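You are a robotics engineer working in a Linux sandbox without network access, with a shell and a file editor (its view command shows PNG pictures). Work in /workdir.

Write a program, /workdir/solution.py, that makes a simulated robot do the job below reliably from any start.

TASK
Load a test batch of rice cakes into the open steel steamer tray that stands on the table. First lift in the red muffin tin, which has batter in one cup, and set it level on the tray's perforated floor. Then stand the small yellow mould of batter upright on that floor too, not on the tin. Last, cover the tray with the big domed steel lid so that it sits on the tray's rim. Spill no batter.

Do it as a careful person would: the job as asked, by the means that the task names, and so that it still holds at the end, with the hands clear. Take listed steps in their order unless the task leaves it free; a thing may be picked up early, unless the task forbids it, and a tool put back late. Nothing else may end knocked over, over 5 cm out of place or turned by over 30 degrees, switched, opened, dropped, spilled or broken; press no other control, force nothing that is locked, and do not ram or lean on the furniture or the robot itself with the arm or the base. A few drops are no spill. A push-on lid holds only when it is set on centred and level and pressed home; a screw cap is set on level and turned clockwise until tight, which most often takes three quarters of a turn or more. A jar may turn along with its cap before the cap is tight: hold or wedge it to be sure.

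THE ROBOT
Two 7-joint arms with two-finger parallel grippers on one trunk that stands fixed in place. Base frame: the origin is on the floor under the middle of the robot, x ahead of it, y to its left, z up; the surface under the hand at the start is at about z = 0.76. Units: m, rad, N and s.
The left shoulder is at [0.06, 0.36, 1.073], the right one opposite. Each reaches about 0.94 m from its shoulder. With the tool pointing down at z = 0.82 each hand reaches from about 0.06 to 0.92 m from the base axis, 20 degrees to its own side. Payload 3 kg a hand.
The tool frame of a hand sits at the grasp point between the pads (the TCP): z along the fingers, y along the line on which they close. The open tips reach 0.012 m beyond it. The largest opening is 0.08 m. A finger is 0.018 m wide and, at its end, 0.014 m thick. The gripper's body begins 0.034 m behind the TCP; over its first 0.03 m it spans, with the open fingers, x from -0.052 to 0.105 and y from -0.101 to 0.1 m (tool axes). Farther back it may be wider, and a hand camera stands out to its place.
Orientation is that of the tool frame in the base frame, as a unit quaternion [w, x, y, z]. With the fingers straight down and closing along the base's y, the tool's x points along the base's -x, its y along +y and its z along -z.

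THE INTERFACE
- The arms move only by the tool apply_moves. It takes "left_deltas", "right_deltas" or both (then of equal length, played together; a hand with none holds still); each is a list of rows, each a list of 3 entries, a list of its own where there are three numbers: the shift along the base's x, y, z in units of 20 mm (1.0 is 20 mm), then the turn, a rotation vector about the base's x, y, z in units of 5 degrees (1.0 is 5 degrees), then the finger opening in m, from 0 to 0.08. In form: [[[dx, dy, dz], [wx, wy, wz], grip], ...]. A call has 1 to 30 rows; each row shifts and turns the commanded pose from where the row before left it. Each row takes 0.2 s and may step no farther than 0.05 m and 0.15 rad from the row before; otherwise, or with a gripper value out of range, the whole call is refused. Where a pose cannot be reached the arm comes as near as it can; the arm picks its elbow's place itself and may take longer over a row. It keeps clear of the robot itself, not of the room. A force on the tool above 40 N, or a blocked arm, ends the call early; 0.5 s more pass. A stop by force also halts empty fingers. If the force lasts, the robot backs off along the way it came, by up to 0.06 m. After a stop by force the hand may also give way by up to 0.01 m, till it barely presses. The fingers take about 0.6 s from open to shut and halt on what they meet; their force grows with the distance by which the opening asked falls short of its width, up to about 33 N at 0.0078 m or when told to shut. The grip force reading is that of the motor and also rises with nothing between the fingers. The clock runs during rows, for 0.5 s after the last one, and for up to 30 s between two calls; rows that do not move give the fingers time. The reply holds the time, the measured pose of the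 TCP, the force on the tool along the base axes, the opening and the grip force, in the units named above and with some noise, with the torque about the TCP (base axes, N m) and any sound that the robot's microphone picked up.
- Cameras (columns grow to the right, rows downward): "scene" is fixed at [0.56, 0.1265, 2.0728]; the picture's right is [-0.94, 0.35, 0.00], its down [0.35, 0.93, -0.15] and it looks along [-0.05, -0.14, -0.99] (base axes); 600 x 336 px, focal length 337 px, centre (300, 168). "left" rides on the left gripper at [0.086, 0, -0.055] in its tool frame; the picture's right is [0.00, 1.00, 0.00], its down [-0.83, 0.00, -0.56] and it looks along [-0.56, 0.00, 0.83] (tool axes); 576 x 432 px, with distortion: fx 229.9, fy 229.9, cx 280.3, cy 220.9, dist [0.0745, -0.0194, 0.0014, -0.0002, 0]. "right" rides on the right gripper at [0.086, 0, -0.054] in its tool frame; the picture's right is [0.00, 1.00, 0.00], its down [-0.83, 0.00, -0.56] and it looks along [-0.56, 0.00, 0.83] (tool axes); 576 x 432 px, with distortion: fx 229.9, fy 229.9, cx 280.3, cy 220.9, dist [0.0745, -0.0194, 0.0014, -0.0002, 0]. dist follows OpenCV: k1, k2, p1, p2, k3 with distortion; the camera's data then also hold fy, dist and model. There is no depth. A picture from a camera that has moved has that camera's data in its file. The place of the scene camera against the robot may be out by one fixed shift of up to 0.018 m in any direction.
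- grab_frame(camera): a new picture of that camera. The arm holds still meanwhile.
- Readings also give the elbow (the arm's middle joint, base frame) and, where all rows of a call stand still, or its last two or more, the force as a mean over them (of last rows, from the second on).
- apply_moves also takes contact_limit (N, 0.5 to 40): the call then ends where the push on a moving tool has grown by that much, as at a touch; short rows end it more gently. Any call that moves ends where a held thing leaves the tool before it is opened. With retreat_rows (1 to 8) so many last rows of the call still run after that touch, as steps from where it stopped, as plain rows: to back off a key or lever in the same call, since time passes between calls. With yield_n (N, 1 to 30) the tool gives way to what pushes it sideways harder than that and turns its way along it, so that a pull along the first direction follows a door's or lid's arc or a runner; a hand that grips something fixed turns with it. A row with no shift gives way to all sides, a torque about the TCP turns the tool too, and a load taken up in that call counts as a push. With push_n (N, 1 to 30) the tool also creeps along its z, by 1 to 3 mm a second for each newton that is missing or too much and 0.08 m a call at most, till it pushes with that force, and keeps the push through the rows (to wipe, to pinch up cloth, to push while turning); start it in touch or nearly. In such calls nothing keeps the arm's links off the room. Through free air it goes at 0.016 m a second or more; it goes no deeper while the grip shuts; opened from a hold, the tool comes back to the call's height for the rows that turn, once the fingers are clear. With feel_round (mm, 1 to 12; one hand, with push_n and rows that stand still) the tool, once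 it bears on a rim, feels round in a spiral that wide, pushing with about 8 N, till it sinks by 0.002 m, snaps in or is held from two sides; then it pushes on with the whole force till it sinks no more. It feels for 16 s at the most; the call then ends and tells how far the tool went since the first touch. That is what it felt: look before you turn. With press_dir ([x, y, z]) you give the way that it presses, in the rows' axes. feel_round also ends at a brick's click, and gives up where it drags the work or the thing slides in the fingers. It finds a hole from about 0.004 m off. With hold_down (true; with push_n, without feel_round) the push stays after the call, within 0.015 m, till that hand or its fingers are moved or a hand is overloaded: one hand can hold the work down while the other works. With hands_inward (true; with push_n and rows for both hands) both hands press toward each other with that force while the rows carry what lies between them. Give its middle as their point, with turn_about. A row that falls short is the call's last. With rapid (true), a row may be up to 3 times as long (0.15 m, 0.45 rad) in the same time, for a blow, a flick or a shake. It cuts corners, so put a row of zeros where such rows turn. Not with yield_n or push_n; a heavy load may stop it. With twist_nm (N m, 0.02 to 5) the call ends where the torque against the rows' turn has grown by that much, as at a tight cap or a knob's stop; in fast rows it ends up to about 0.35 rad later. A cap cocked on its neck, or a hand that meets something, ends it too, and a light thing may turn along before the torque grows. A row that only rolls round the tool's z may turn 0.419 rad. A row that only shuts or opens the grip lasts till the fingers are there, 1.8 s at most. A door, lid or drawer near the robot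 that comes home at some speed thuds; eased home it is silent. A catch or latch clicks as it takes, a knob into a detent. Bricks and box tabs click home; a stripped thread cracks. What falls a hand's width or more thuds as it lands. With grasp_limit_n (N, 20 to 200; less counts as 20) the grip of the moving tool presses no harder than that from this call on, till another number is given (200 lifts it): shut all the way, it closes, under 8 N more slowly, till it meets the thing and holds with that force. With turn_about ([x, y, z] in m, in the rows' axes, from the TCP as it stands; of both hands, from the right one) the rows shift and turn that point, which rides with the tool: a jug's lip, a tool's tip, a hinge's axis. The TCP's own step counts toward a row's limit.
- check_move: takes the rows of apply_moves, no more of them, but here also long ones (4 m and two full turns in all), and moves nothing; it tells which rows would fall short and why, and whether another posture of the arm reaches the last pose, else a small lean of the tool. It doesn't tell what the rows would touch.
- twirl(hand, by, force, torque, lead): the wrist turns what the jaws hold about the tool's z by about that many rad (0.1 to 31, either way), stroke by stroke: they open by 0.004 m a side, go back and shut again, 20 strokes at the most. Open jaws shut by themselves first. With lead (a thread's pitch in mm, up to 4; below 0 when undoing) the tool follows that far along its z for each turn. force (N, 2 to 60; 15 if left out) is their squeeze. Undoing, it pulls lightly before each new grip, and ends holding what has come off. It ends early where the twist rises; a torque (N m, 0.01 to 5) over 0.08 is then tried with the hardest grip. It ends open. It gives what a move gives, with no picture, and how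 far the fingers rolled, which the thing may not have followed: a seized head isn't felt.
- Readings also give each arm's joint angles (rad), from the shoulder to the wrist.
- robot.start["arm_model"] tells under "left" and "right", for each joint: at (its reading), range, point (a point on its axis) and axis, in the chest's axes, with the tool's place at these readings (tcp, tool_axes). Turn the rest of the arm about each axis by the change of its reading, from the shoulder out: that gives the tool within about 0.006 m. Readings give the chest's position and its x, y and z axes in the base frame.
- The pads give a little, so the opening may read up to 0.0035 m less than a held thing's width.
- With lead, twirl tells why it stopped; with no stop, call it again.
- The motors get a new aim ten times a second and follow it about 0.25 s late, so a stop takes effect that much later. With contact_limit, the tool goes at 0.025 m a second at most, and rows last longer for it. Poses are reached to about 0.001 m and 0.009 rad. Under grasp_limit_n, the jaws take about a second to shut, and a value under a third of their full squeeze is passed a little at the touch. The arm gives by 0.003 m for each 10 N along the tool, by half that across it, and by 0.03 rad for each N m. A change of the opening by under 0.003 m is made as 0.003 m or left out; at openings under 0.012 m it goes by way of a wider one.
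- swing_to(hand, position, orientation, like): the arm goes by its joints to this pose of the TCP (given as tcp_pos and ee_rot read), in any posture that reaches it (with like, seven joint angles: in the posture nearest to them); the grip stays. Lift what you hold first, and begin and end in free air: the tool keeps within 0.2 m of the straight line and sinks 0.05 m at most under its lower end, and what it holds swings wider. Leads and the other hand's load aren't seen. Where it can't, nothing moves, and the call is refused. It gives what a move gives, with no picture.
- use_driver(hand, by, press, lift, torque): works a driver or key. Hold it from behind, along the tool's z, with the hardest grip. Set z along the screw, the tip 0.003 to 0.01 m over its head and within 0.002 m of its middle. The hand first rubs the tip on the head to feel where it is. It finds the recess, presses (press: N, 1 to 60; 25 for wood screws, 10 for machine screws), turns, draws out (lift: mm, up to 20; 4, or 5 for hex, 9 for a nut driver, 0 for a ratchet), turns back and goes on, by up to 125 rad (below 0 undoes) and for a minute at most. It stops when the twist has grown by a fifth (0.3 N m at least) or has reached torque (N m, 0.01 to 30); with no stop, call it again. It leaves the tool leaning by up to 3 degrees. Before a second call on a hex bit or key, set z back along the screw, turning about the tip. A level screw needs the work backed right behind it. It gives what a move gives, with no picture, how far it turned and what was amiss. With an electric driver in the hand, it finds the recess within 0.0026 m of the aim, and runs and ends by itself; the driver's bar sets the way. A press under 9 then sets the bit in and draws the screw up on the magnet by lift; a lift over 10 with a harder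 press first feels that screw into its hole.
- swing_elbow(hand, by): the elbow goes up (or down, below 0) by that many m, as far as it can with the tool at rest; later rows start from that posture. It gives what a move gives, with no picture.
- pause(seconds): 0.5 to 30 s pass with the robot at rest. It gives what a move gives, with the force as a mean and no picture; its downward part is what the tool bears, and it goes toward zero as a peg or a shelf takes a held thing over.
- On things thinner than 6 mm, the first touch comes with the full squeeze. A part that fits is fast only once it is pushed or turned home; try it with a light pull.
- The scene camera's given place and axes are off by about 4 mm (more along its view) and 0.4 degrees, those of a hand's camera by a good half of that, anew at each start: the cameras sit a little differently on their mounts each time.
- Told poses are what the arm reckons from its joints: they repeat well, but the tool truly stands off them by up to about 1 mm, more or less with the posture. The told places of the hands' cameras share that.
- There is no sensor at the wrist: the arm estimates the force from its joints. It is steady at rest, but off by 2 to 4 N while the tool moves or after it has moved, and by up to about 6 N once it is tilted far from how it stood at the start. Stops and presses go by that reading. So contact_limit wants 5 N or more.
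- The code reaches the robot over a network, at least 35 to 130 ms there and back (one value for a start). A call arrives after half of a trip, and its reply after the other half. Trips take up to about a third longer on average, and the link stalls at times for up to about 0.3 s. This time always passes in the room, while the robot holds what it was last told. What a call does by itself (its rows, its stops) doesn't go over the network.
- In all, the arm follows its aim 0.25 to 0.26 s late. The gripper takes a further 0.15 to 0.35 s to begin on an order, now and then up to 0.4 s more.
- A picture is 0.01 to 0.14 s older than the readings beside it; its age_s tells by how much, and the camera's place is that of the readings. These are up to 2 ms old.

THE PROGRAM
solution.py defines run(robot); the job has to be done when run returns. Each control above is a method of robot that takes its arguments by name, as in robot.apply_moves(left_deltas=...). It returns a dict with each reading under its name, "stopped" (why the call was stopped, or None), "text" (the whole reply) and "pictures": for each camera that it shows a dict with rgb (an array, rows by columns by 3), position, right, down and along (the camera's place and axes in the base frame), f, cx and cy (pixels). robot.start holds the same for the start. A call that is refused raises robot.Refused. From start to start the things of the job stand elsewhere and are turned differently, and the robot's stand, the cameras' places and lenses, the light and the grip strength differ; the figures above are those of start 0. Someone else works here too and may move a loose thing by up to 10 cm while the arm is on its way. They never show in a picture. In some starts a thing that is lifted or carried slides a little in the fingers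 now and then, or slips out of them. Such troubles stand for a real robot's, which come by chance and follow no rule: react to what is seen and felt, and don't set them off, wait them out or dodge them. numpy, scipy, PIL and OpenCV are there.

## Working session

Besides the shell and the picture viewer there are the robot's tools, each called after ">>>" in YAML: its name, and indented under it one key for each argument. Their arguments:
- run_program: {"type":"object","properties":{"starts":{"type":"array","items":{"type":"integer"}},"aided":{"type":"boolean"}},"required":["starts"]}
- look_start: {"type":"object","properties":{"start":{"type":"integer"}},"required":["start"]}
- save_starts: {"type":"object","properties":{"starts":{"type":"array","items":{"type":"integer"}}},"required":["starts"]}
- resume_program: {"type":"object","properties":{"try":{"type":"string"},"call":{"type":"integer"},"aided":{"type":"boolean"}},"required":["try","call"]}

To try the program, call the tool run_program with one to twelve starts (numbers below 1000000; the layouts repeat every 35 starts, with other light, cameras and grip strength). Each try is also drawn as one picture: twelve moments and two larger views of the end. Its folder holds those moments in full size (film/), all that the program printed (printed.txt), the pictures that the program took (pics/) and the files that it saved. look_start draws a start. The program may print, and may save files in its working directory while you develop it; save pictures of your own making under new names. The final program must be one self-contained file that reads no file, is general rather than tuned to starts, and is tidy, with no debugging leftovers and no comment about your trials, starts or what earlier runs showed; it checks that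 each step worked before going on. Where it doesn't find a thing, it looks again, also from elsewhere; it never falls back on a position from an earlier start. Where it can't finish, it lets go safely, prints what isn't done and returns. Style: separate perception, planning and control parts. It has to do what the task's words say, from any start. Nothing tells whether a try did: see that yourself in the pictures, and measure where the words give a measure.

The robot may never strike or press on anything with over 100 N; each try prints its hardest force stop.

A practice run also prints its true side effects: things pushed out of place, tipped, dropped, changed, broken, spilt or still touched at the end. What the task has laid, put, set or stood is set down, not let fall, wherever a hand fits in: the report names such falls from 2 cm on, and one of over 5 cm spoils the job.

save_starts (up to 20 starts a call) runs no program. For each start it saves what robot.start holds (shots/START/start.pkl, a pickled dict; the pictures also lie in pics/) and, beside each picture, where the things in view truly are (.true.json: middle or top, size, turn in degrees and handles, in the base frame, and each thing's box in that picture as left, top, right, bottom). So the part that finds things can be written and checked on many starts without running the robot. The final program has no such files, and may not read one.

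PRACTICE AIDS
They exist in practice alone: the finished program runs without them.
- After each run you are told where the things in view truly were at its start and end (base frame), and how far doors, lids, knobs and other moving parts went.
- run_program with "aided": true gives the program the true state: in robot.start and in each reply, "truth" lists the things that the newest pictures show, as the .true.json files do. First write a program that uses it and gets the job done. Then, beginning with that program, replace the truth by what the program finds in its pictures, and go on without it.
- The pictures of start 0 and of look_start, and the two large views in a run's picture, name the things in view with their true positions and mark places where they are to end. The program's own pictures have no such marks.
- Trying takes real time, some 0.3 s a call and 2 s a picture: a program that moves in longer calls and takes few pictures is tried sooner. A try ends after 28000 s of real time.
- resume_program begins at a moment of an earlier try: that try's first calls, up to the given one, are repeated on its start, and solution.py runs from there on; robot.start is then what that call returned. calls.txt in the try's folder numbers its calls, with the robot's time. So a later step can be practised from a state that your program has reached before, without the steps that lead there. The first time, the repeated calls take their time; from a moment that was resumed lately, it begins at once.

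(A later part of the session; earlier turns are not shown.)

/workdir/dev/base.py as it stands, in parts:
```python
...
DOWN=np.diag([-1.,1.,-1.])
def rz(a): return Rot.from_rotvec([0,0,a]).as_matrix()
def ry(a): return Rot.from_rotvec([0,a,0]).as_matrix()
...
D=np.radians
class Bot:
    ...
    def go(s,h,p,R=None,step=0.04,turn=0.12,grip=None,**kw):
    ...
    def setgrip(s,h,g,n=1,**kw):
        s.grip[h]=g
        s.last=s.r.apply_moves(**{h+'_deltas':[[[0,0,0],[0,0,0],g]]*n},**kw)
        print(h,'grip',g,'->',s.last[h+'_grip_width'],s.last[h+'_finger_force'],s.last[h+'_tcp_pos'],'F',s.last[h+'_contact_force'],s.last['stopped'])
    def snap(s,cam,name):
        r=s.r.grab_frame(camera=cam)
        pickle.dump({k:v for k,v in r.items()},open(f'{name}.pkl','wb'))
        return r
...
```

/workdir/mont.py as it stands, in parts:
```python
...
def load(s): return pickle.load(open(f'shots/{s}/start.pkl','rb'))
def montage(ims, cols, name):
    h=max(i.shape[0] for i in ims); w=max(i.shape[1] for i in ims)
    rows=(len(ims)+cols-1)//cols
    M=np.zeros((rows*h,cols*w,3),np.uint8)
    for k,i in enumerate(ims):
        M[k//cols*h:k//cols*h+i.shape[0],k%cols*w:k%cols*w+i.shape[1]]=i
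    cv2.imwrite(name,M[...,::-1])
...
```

View /workdir/pics/a.png

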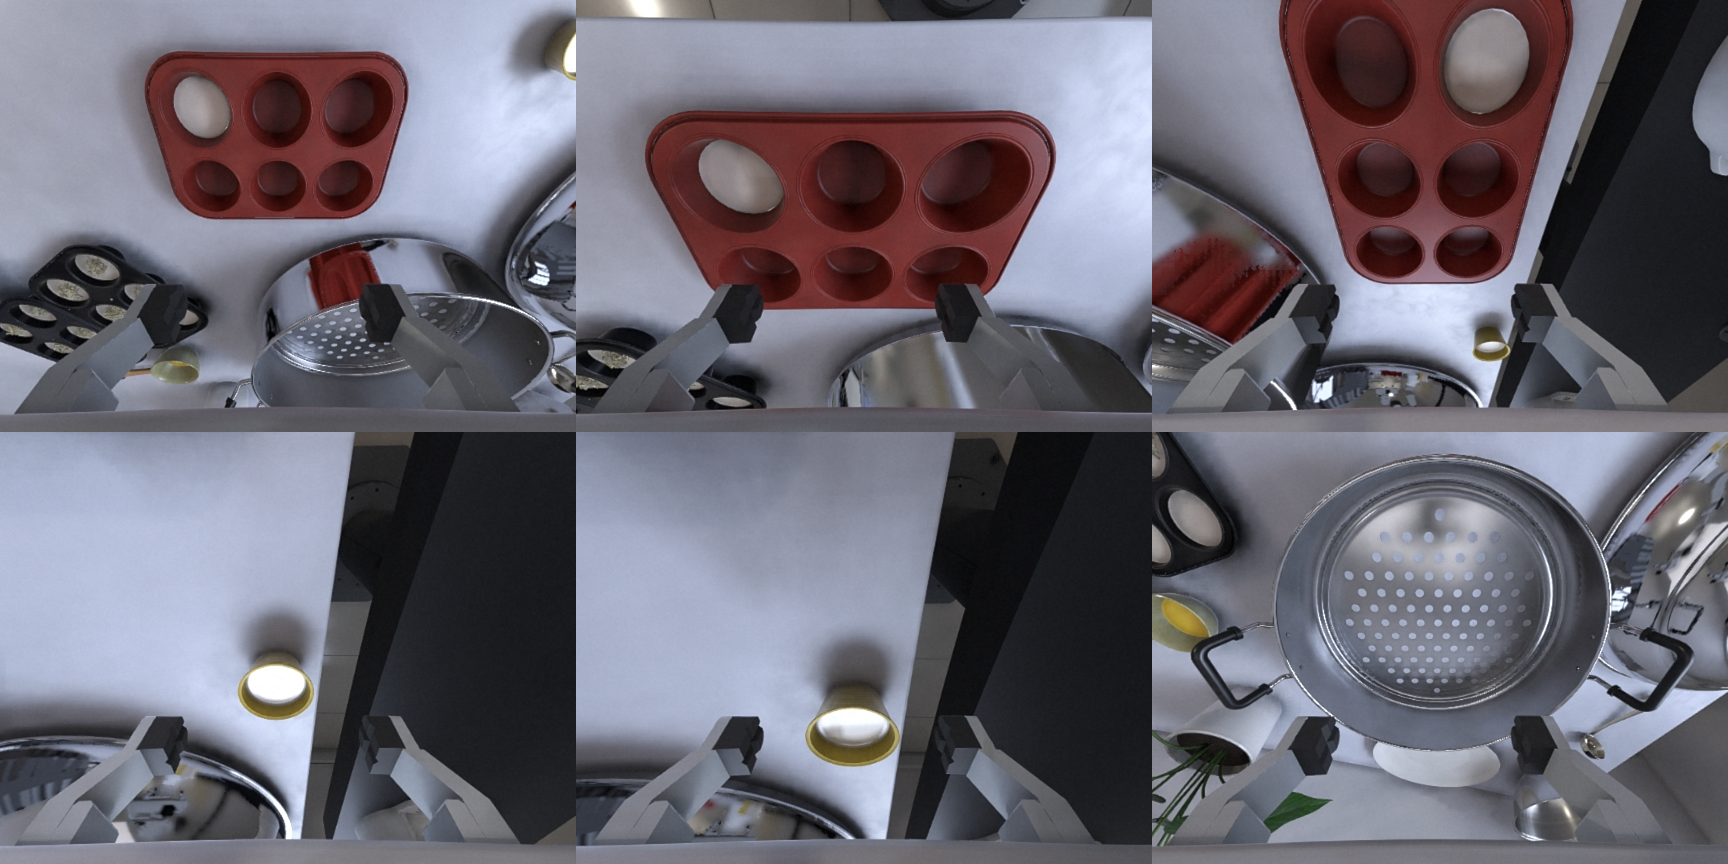

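View /workdir/pics/b.png

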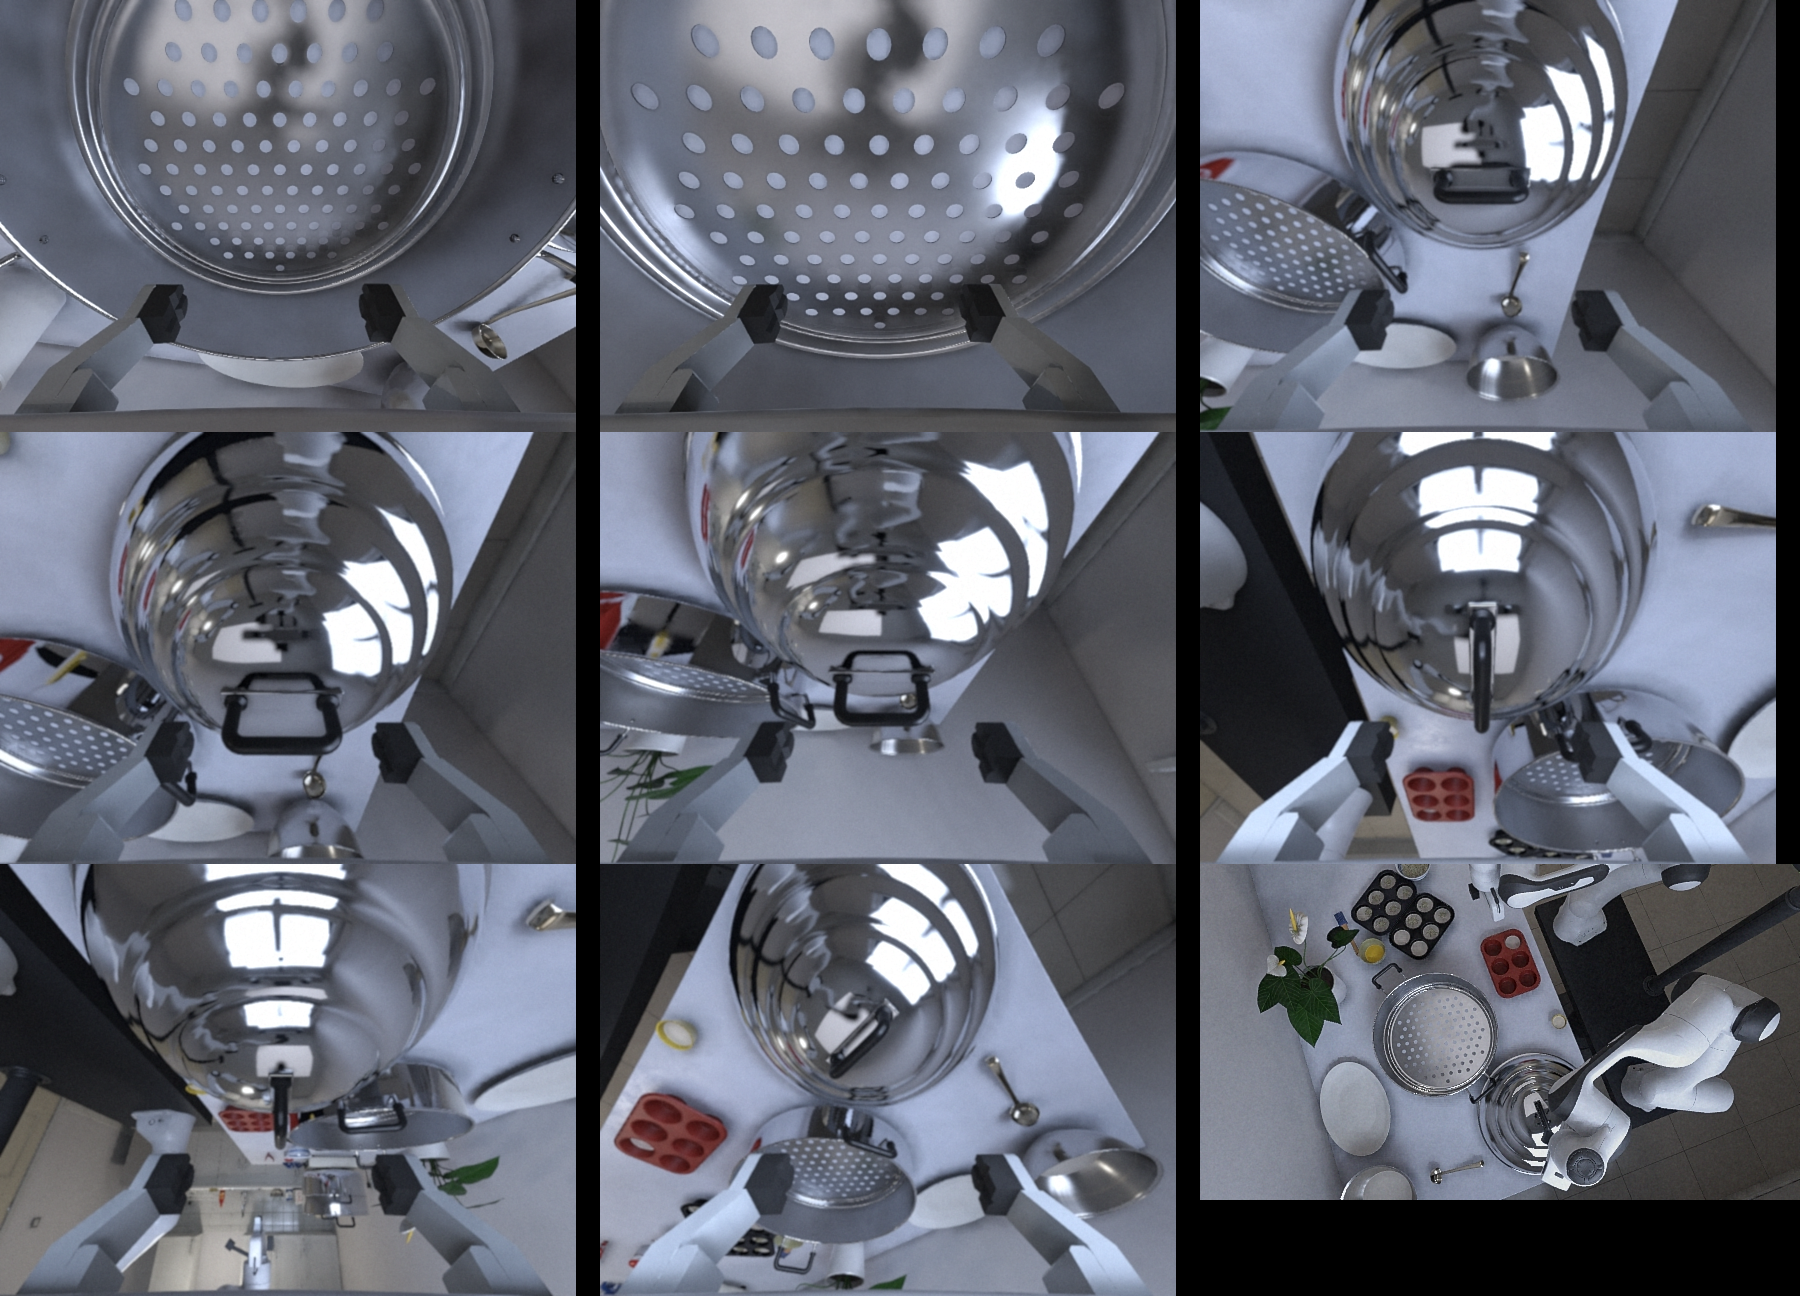

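```bash
cd /workdir; cat > dev/cam.py <<'E'
import numpy as np, cv2, pickle, json
class Cam:
    def __init__(s,p):
        s.rgb=np.asarray(p['rgb']); s.pos=np.array(p['position'],float)
        R=np.array([p['right'],p['down'],p['along']],float); u,_,vt=np.linalg.svd(R); s.R=u@vt
        s.f=np.array([p['f'],p.get('fy',p['f'])]); s.c=np.array([p['cx'],p['cy']]); s.d=np.array(p.get('dist',np.zeros(5)),float)
    def proj(s,P):
        Q=(np.asarray(P,float)-s.pos)@s.R.T
        z=np.maximum(Q[...,2],1e-6); x=Q[...,0]/z; y=Q[...,1]/z
        r2=x*x+y*y; k1,k2,p1,p2,k3=s.d
        g=1+k1*r2+k2*r2**2+k3*r2**3
        u=x*g+2*p1*x*y+p2*(r2+2*x*x); v=y*g+p1*(r2+2*y*y)+2*p2*x*y
        o=np.stack([u,v],-1)*s.f+s.c
        o[(r2>3.5)|(Q[...,2]<=0)]=-1000
        return o
    def rays(s,uv):
        K=np.array([[s.f[0],0,s.c[0]],[0,s.f[1],s.c[1]],[0,0,1]])
        n=cv2.undistortPointsIter(np.asarray(uv,float).reshape(-1,1,2),K,s.d,None,None,(3,30,1e-8)).reshape(-1,2)
        return np.c_[n,np.ones(len(n))]@s.R
    def on(s,uv,z):
        r=s.rays(uv); return s.pos+r*((z-s.pos[2])/r[:,2])[:,None]
    def plane(s,o,ex,ey,half,res):
        a=np.arange(-half[0],half[0]+res/2,res); b=np.arange(-half[1],half[1]+res/2,res)
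        P=np.array(o)+a[None,:,None]*np.array(ex)+b[:,None,None]*np.array(ey)
        uv=s.proj(P).astype(np.float32)
        return cv2.remap(s.rgb,uv[...,0],uv[...,1],cv2.INTER_CUBIC)
def grid(im,half,res,step=0.01):
    im=im.copy(); o=im.copy()
    for k in range(-50,51):
        x=int(round((half[0]+k*step)/res)); y=int(round((half[1]+k*step)/res))
        c=(0,255,0) if k%5 else (255,255,0)
        cv2.line(o,(x,0),(x,im.shape[0]),c,1); cv2.line(o,(0,y),(im.shape[1],y),c,1)
    return cv2.addWeighted(im,0.75,o,0.25,0)
def LP(path):
    d=pickle.load(open(path,'rb')); return Cam(list(d['pictures'].values())[0])
def LR(run,name):
    j=json.load(open(f'{run}/pics/{name}.json')); j['rgb']=cv2.imread(f'{run}/pics/{name}.png')[...,::-1].copy(); return Cam(j)
E
python3 - <<'E'
import sys; sys.path.insert(0,'dev')
from cam import *; from mont import montage
R='runs/003_start0/'
ims=[]
h=(0.15,0.11);res=0.0004
for n,z in [('tin0',0.792),('tin1',0.792),('tin2',0.792),('tin1',0.761)]:
    c=LP(R+n+'.pkl'); ims.append(grid(c.plane([0.36,-0.28,z],[0,1,0],[1,0,0],h,res),h,res))
montage(ims,2,'pics/a.png')
ims=[]
h=(0.075,0.05);res=0.0002
for n in ['lid0','lid1','lid2']:
    c=LP(R+n+'.pkl'); im=c.plane([0.47,0.3,0.96],[0,1,0],[0,0,-1],h,res); im=(255*(im/255.)**0.6).astype(np.uint8); ims.append(grid(im,h,res))
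for n in ['mould0','mould1']:
    c=LP(R+n+'.pkl'); ims.append(grid(c.plane([0.265,0.008,0.79],[0,1,0],[1,0,0],h,res),h,res))
c=LP(R+'lid3.pkl'); im=c.plane([0.47,0.3,0.978],[0,1,0],[1,0,0],h,res); im=(255*(im/255.)**0.6).astype(np.uint8); ims.append(grid(im,h,res))
montage(ims,2,'pics/b.png')
E
```

```text
(no output)
```

View /workdir/pics/a.png

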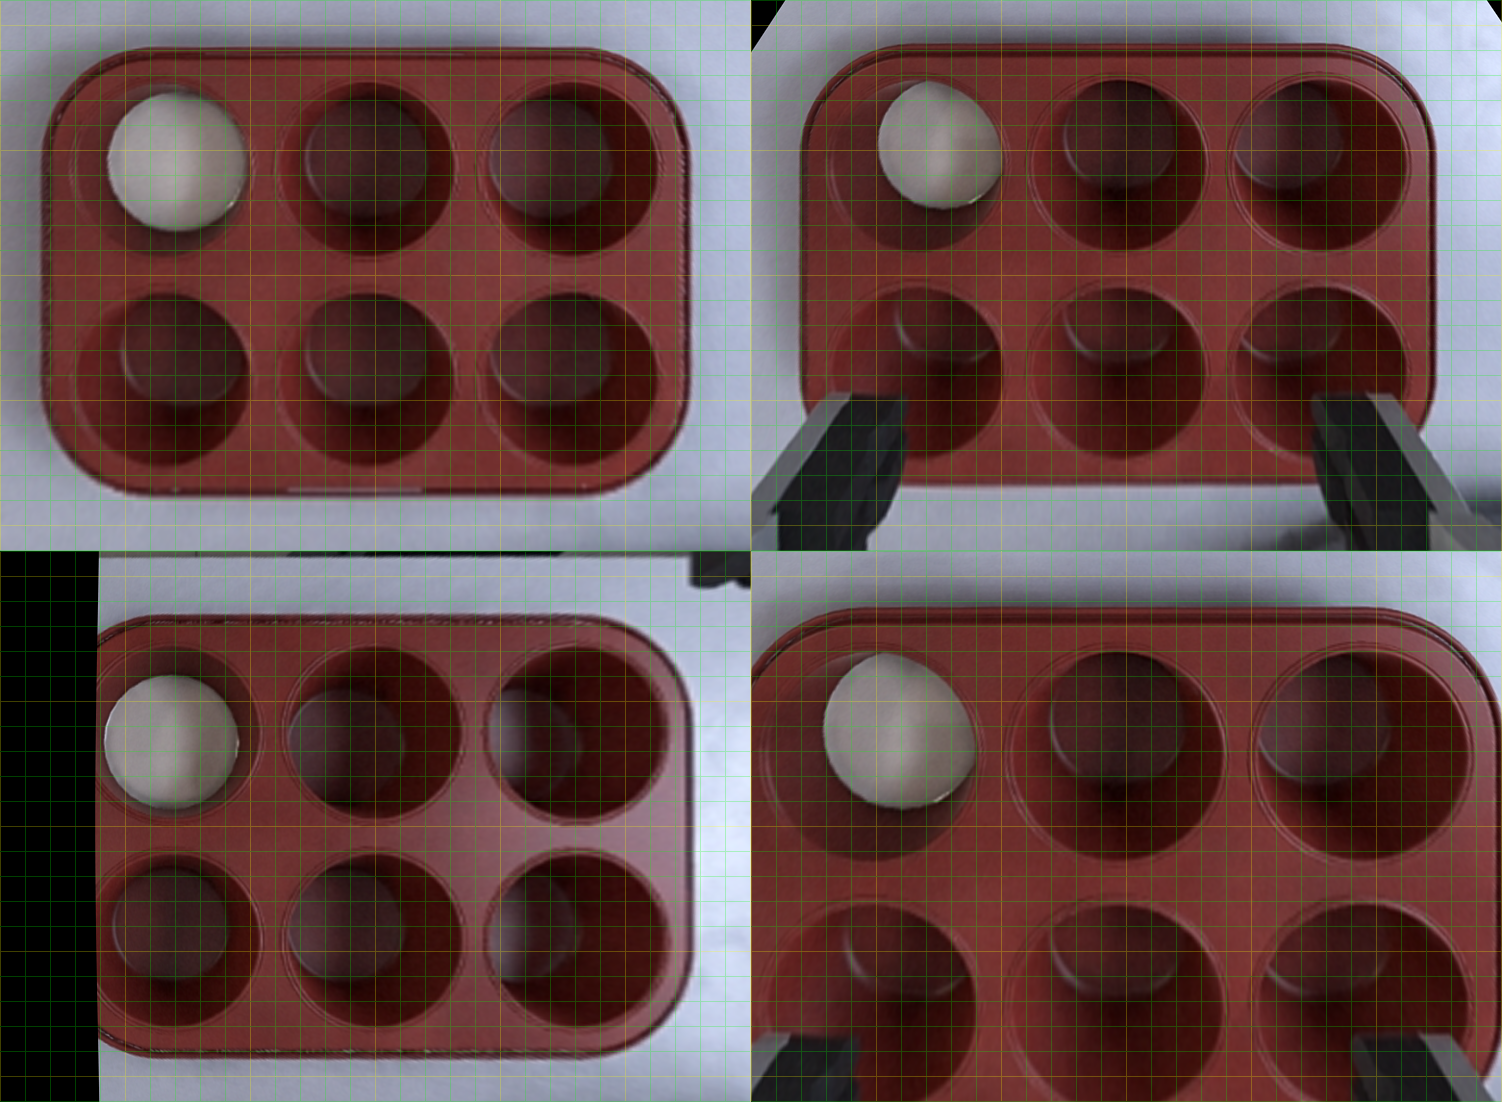

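View /workdir/pics/b.png

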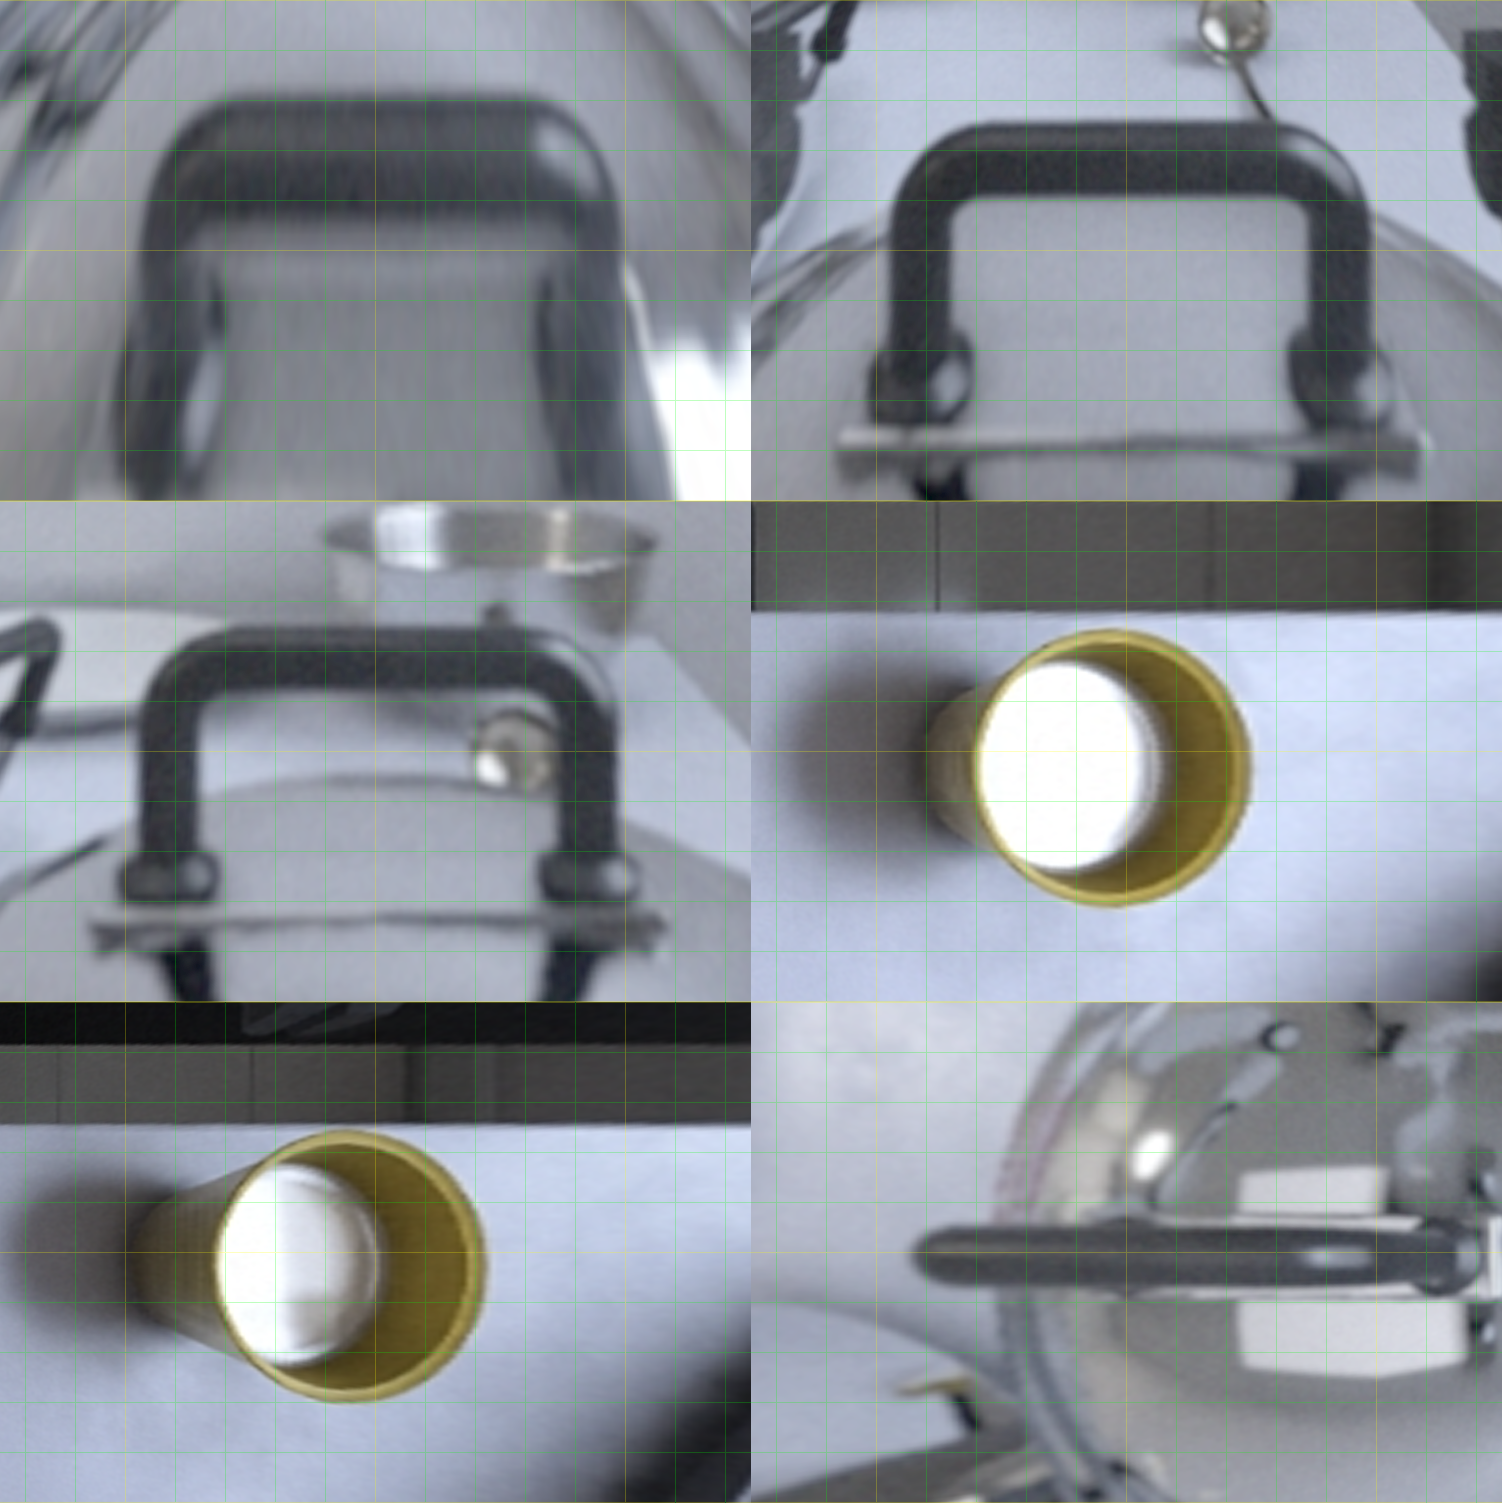

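```bash
cd /workdir; cat > dev/kin.py <<'E'
import numpy as np
from scipy.spatial.transform import Rotation as Rot
def rod(a,t):
    K=np.array([[0,-a[2],a[1]],[a[2],0,-a[0]],[-a[1],a[0],0]]); return np.eye(3)+np.sin(t)*K+(1-np.cos(t))*K@K
class Kin:
    def __init__(s,start,h):
        m=start['arm_model'][h]; C=np.array(start['chest axes']).T; c=np.array(start['chest position'])
        s.at=np.array(m['at']); s.rng=np.array(m['range']); s.pt=np.array(m['point'])@C.T+c; s.ax=np.array(m['axis'])@C.T
        s.ax/=np.linalg.norm(s.ax,axis=1)[:,None]
        s.tcp=C@np.array(m['tcp'])+c; s.R=C@np.array(m['tool_axes']).T
    def fk(s,q):
        R=np.eye(3); t=np.zeros(3); P=[];A=[]
        for i in range(7):
            P.append(R@s.pt[i]+t); A.append(R@s.ax[i])
            Ri=rod(s.ax[i],q[i]-s.at[i]); t=t+R@(s.pt[i]-Ri@s.pt[i]); R=R@Ri
        return R@s.tcp+t,R@s.R,np.array(P),np.array(A)
    def ik(s,p,R,q0,it=100,margin=0.03):
        q=np.array(q0,float)
        for _ in range(it):
            x,X,P,A=s.fk(q)
            e=np.r_[p-x,0.3*Rot.from_matrix(R@X.T).as_rotvec()]
            if np.linalg.norm(e)<2e-4: break
            J=np.r_[np.cross(A,x-P).T,0.3*A.T]
            dq=J.T@np.linalg.solve(J@J.T+1e-3*np.eye(6),e)
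            q=np.clip(q+dq*min(1,0.3/np.abs(dq).max()),s.rng[:,0]+margin,s.rng[:,1]-margin)
        return q,np.linalg.norm(e)
E
python3 - <<'E'
import sys; sys.path.insert(0,'dev')
from kin import *; from base import *; from mont import load
d=load(0); K={h:Kin(d,h) for h in('left','right')}
print(K['right'].fk([-0.204, 0.798, 0.709, 1.609, -0.6, 0.967, 0.36]))
# lid placement reach: left arm, tool tilted by t pointing along azimuth az
for tray in [(0.72,-0.1),(0.82,-0.1),(0.72,-0.2),(0.77,-0.15),(0.9,-0.1)]:
  for h,sy in (('left',0.36),('right',-0.36)):
    az=np.arctan2(tray[1]-sy,tray[0]-0.06); out=[]
    for t in (0,15,30,45,60,75,90):
        p=np.array([*tray,1.19]); R=rz(az)@ry(-D(t))@DOWN
        w=p-R[:,2]*0.207+R[:,0]*0.088
        out.append(round(np.linalg.norm(w-[0.06,sy,1.073]),3))
    print(tray,h,round(np.degrees(az)),out)
E
python3 - <<'E'
import sys; sys.path.insert(0,'/workdir/dev'); sys.path.insert(0,'/workdir')
from cam import *; from mont import montage
R='/workdir/runs/003_start0/'
ims=[]
h=(0.3,0.3);res=0.0008
ex=np.array([np.cos(np.radians(110)),np.sin(np.radians(110)),0]); ey=np.array([np.cos(np.radians(20)),np.sin(np.radians(20)),0])
c=LP(R+'tray0.pkl'); ims.append(grid(c.plane([0.72,-0.1,0.94],ex,ey,h,res),h,res))
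h=(0.225,0.225);res=0.0006
c=LP(R+'tray1.pkl'); ims.append(grid(c.plane([0.72,-0.1,0.763],ex,ey,h,res),h,res))
montage(ims,2,'/workdir/pics/a.png')
E
```

```text
(array([ 0.70063885, -0.1094742 ,  0.87867314]), array([[-9.40161473e-01, -3.40714317e-01, -3.22870207e-03],
       [-3.40717421e-01,  9.40165751e-01,  4.61945077e-04],
       [ 2.87820375e-03,  1.53429805e-03, -9.99994721e-01]]), array([[ 0.059828  , -0.360012  ,  1.0729    ],
       [ 0.059828  , -0.360012  ,  1.0729    ],
       [ 0.2813494 , -0.40588259,  1.29354908],
       [ 0.3350923 , -0.36212018,  1.24868482],
       [ 0.63437692, -0.16679439,  1.08584607],
       [ 0.63437692, -0.16679439,  1.08584607],
       [ 0.70097014, -0.10960242,  0.97867256]]), array([[ 0.00000000e+00,  0.00000000e+00,  1.00000000e+00],
       [ 2.02706410e-01,  9.79239558e-01,  0.00000000e+00],
       [ 7.01071620e-01, -1.45080047e-01,  6.98176456e-01],
       [-2.91327829e-01,  8.35394816e-01,  4.66093980e-01],
       [ 6.23635061e-01,  5.35376911e-01, -5.69605894e-01],
       [-6.50078507e-01,  7.59863166e-01,  2.42977744e-03],
       [-3.22870195e-03,  4.61945059e-04, -9.99994681e-01]]))
(0.72, -0.1) left -35 [np.float64(0.786), np.float64(0.728), np.float64(0.674), np.float64(0.629), np.float64(0.599), np.float64(0.588), np.float64(0.598)]
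(0.72, -0.1) right 22 [np.float64(0.701), np.float64(0.642), np.float64(0.587), np.float64(0.54), np.float64(0.507), np.float64(0.494), np.float64(0.503)]
(0.82, -0.1) left -31 [np.float64(0.863), np.float64(0.805), np.float64(0.752), np.float64(0.709), np.float64(0.681), np.float64(0.671), np.float64(0.682)]
(0.82, -0.1) right 19 [np.float64(0.785), np.float64(0.727), np.float64(0.673), np.float64(0.628), np.float64(0.598), np.float64(0.587), np.float64(0.597)]
(0.72, -0.2) left -40 [np.float64(0.842), np.float64(0.784), np.float64(0.731), np.float64(0.687), np.float64(0.658), np.float64(0.649), np.float64(0.659)]
(0.72, -0.2) right 14 [np.float64(0.674), np.float64(0.615), np.float64(0.56), np.float64(0.512), np.float64(0.478), np.float64(0.464), np.float64(0.473)]
(0.77, -0.15) left -36 [np.float64(0.85), np.float64(0.792), np.float64(0.739), np.float64(0.695), np.float64(0.667), np.float64(0.657), np.float64(0.668)]
(0.77, -0.15) right 16 [np.float64(0.728), np.float64(0.67), np.float64(0.615), np.float64(0.569), np.float64(0.537), np.float64(0.525), np.float64(0.534)]
(0.9, -0.1) left -29 [np.float64(0.928), np.float64(0.87), np.float64(0.818), np.float64(0.776), np.float64(0.748), np.float64(0.74), np.float64(0.751)]
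(0.9, -0.1) right 17 [np.float64(0.855), np.float64(0.797), np.float64(0.744), np.float64(0.7), np.float64(0.672), np.float64(0.662), np.float64(0.673)]
```

View /workdir/pics/a.png

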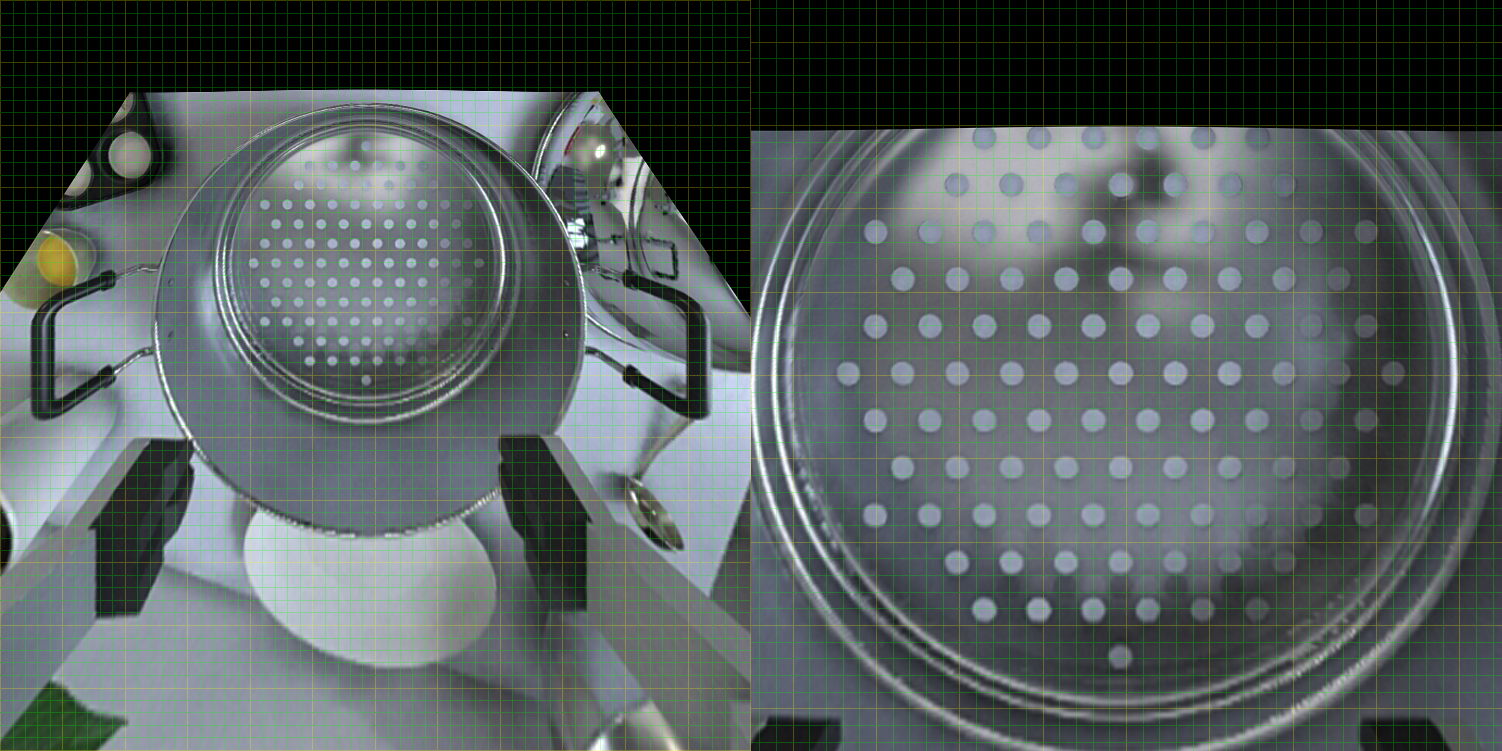

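```bash
cd /workdir; cat >> dev/base.py <<'E'
def tr(b,name,cam='scene',tag=None):
    r=b.snap(cam,tag) if tag else b.r.grab_frame(camera=cam)
    for t in r.get('truth',[]) if isinstance(r.get('truth'),list) else r['truth']['things']:
        if t['name']==name: print('   TRUTH',{k:v for k,v in t.items() if k in('name','centre','yaw','tilt','foot_top_z','handles')}); return t
    print('   no truth',name)
E
cat > dev/e2.py <<'E'
def run(robot):
    b=Bot(robot); print(robot.start['truth'])
    b.go('left',[0.45,0.45,1.2],DOWN)
    Y=lambda a: rz(D(a))@DOWN
    b.go('right',[0.36,-0.28,0.86],Y(90),grip=0.06)
    t=tr(b,'spare muffin tin','right','t0'); x,y,_=t['centre']
    b.go('right',[x,y,0.81],Y(90),step=0.02)
    b.go('right',[x,y,0.780],Y(90),step=0.01,contact_limit=8)
    b.setgrip('right',0.0); tr(b,'spare muffin tin','right','t1')
    b.go('right',[x,y,0.82],Y(90),step=0.008); tr(b,'spare muffin tin','right','t2')
    b.last=robot.pause(seconds=5); print(b.last['text']); tr(b,'spare muffin tin','right')
    b.go('right',[x,y,0.93],Y(90),step=0.02); tr(b,'spare muffin tin','right')
    c=np.array([0.72,-0.1]); u=np.array([np.cos(D(110)),np.sin(D(110))]); v=np.array([np.cos(D(20)),np.sin(D(20))])
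    g=c-0.035*u-0.01*v
    b.go('right',[*g,0.93],Y(20),step=0.02,turn=0.06); tr(b,'spare muffin tin','right','t3')
    b.go('right',[*g,0.80],Y(20),step=0.015); tr(b,'spare muffin tin','right')
    b.go('right',[*g,0.779],Y(20),step=0.004,contact_limit=6); tr(b,'spare muffin tin','right')
    b.setgrip('right',0.055); tr(b,'spare muffin tin','right')
    b.go('right',[*g,0.98],Y(20),step=0.025); tr(b,'spare muffin tin','right','t4')
    b.go('right',[0.3,-0.05,0.98],Y(60),grip=0.08)
    t=tr(b,'puto mould','right','m0'); x,y,_=t['centre']
    b.go('right',[x,y,0.83],Y(60)); tr(b,'puto mould','right','m1')
    b.go('right',[x,y,0.779],Y(60),step=0.01)
    b.setgrip('right',0.0,grasp_limit_n=20); tr(b,'puto mould','right','m2')
    b.go('right',[x,y,0.82],Y(60),step=0.008); tr(b,'puto mould','right')
    b.go('right',[x,y,0.92],Y(60),step=0.02); tr(b,'puto mould','right')
    g=c+0.108*u-0.02*v
    b.go('right',[*g,0.92],Y(115),step=0.02,turn=0.06); tr(b,'puto mould','right','m3')
    b.go('right',[*g,0.80],Y(115),step=0.015); tr(b,'puto mould','right')
    b.go('right',[*g,0.780],Y(115),step=0.004,contact_limit=6); tr(b,'puto mould','right')
    b.setgrip('right',0.08); tr(b,'puto mould','right')
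    b.go('right',[*g,0.98],Y(115),step=0.025); tr(b,'puto mould','right','m4')
    b.go('right',[0.42,-0.3,1.05],Y(60))
E
cat dev/base.py dev/e2.py > solution.py
```

```text
(no output)
```

>>> run_program:
  starts: [0]
  aided: true

```text
start 0: the program ran to its end; ended at 63 s after 45 calls; force stops 0; side effects: none; picture: runs/004_start0/film.png
truly, at the start (base frame, m): spare muffin tin middle [0.36, -0.28, 0.776], turned 0.0 degrees; upper steamer tray top [0.72, -0.1, 0.763], turned -70.0 degrees; puto mould middle [0.265, 0.008, 0.775], turned -127.0 degrees; steamer lid middle [0.47, 0.3, 0.874], turned -90.0 degrees; rim of the upper steamer tray top [0.72, -0.1, 0.866], turned -78.0 degrees; sauce ladle middle [0.82, 0.39, 0.79], turned -6.0 degrees; anthurium leaf middle [0.912, -0.454, 1.012], turned to 0.1 degrees (shut -25.0, open 35.0)
truly, at the end (base frame, m): spare muffin tin middle [0.723, -0.137, 0.779], turned -70.0 degrees; upper steamer tray top [0.72, -0.1, 0.763], turned -70.0 degrees; puto mould middle [0.665, -0.005, 0.778], turned -71.0 degrees; steamer lid middle [0.47, 0.3, 0.874], turned -90.0 degrees; rim of the upper steamer tray top [0.72, -0.1, 0.866], turned -78.0 degrees; part-topped muffin tin middle [0.64, -0.552, 0.776], turned 127.0 degrees; upper steamer tray middle [0.72, -0.1, 0.85], turned -70.0 degrees
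truly, parts that move: anthurium leaf turns from -25 (shut) to 35 (open) degrees: 0.1 at the start, 0.1 to 0.1 on the way, 0.1 at the end; anthurium leaf turns from -25 (shut) to 35 (open) degrees: 0 at the start, 0 to 0 on the way, 0 at the end; anthurium leaf turns from -25 (shut) to 35 (open) degrees: 0.1 at the start, 0.1 to 0.1 on the way, 0.1 at the end; anthurium leaf turns from -25 (shut) to 35 (open) degrees: 0.1 at the start, 0.1 to 0.1 on the way, 0.1 at the end; anthurium leaf turns from -25 (shut) to 35 (open) degrees: 0 at the start, 0 to 0 on the way, 0 at the end; anthurium leaf turns from -25 (shut) to 35 (open) degrees: 0.1 at the start, 0.1 to 0.1 on the way, 0.1 at the end; anthurium flower turns from -25 (shut) to 35 (open) degrees: -0 at the start, -0 to -0 on the way, -0 at the end
 grip 0.0 -> 0.0534 19.2 [0.2659, 0.0074, 0.7788] F [-1.6, 1.8, -2.4] None
   TRUTH {'name': 'puto mould', 'centre': [0.266, 0.008, 0.775], 'yaw': -127.0, 'tilt': 0, 'foot_top_z': [0.76, 0.79]}
right to [0.265 0.008 0.82 ] got [0.2646 0.0081 0.82  ] rot err 0.0072 F [-0.3, 1.6, -2.7] T [-0.06, -0.12, -0.04] w 0.0534 18.8 q [0.761, 0.194, 0.269, 2.646, -0.168, 0.319, 0.133] clk 44.3 []
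   TRUTH {'name': 'puto mould', 'centre': [0.265, 0.008, 0.816], 'yaw': -126.0, 'tilt': 0, 'foot_top_z': [0.801, 0.831]}
right to [0.265 0.008 0.92 ] got [0.2649 0.0087 0.9203] rot err 0.0072 F [0.5, 2.4, -4.7] T [-0.26, -0.14, 0.1] w 0.0534 18.5 q [0.735, -0.115, 0.337, 2.644, 0.077, 0.609, -0.037] clk 46.3 []
   TRUTH {'name': 'puto mould', 'centre': [0.265, 0.008, 0.917], 'yaw': -127.0, 'tilt': 0, 'foot_top_z': [0.902, 0.932]}
right to [ 0.6643 -0.0054  0.92  ] got [ 0.6648 -0.0058  0.9205] rot err 0.0046 F [-0.5, 2.2, -1.8] T [-0.22, -0.33, 0.13] w 0.0534 18.6 q [0.401, 0.628, 0.159, 1.564, -0.117, 0.956, -1.412] clk 51.2 []
   TRUTH {'name': 'puto mould', 'centre': [0.665, -0.006, 0.917], 'yaw': -71.0, 'tilt': 0, 'foot_top_z': [0.902, 0.932]}
right to [ 0.6643 -0.0054  0.8   ] got [ 0.6644 -0.0061  0.8001] rot err 0.0049 F [0.1, 1.3, -1.4] T [-0.11, -0.14, -0.02] w 0.0534 18.6 q [0.405, 0.829, 0.147, 1.553, -0.15, 0.771, -1.398] clk 53.9 []
   TRUTH {'name': 'puto mould', 'centre': [0.665, -0.006, 0.797], 'yaw': -71.0, 'tilt': 0, 'foot_top_z': [0.782, 0.812]}
right to [ 0.6643 -0.0054  0.78  ] got [ 0.6646 -0.005   0.7815] rot err 0.0052 F [-0.7, 1.1, 2.8] T [-0.2, -0.13, 0.0] w 0.053 18.7 q [0.412, 0.866, 0.14, 1.543, -0.159, 0.74, -1.384] clk 55.9 []
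   TRUTH {'name': 'puto mould', 'centre': [0.665, -0.005, 0.778], 'yaw': -71.0, 'tilt': 0, 'foot_top_z': [0.763, 0.793]}
right grip 0.08 -> 0.0799 0.0 [0.6641, -0.005, 0.7798] F [0.6, 3.7, 0.3] None
   TRUTH {'name': 'puto mould', 'centre': [0.665, -0.005, 0.778], 'yaw': -71.0, 'tilt': 0, 'foot_top_z': [0.763, 0.793]}
right to [ 0.6643 -0.0054  0.98  ] got [ 0.6639 -0.0054  0.9788] rot err 0.0063 F [-0.8, 2.4, -1.3] T [-0.19, -0.27, 0.29] w 0.0799 0.0 q [0.398, 0.56, 0.166, 1.517, -0.099, 1.075, -1.426] clk 59.8 []
   TRUTH {'name': 'puto mould', 'centre': [0.665, -0.005, 0.778], 'yaw': -71.0, 'tilt': 0, 'foot_top_z': [0.763, 0.793]}
right to [ 0.42 -0.3   1.05] got [ 0.4208 -0.2997  1.0501] rot err 0.0026 F [0.7, 0.2, -1.6] T [0.09, -0.1, 0.03] w 0.0799 0.0 q [0.161, -0.543, 0.003, 2.66, 0.005, 1.025, -0.885] clk 63.2 []
```

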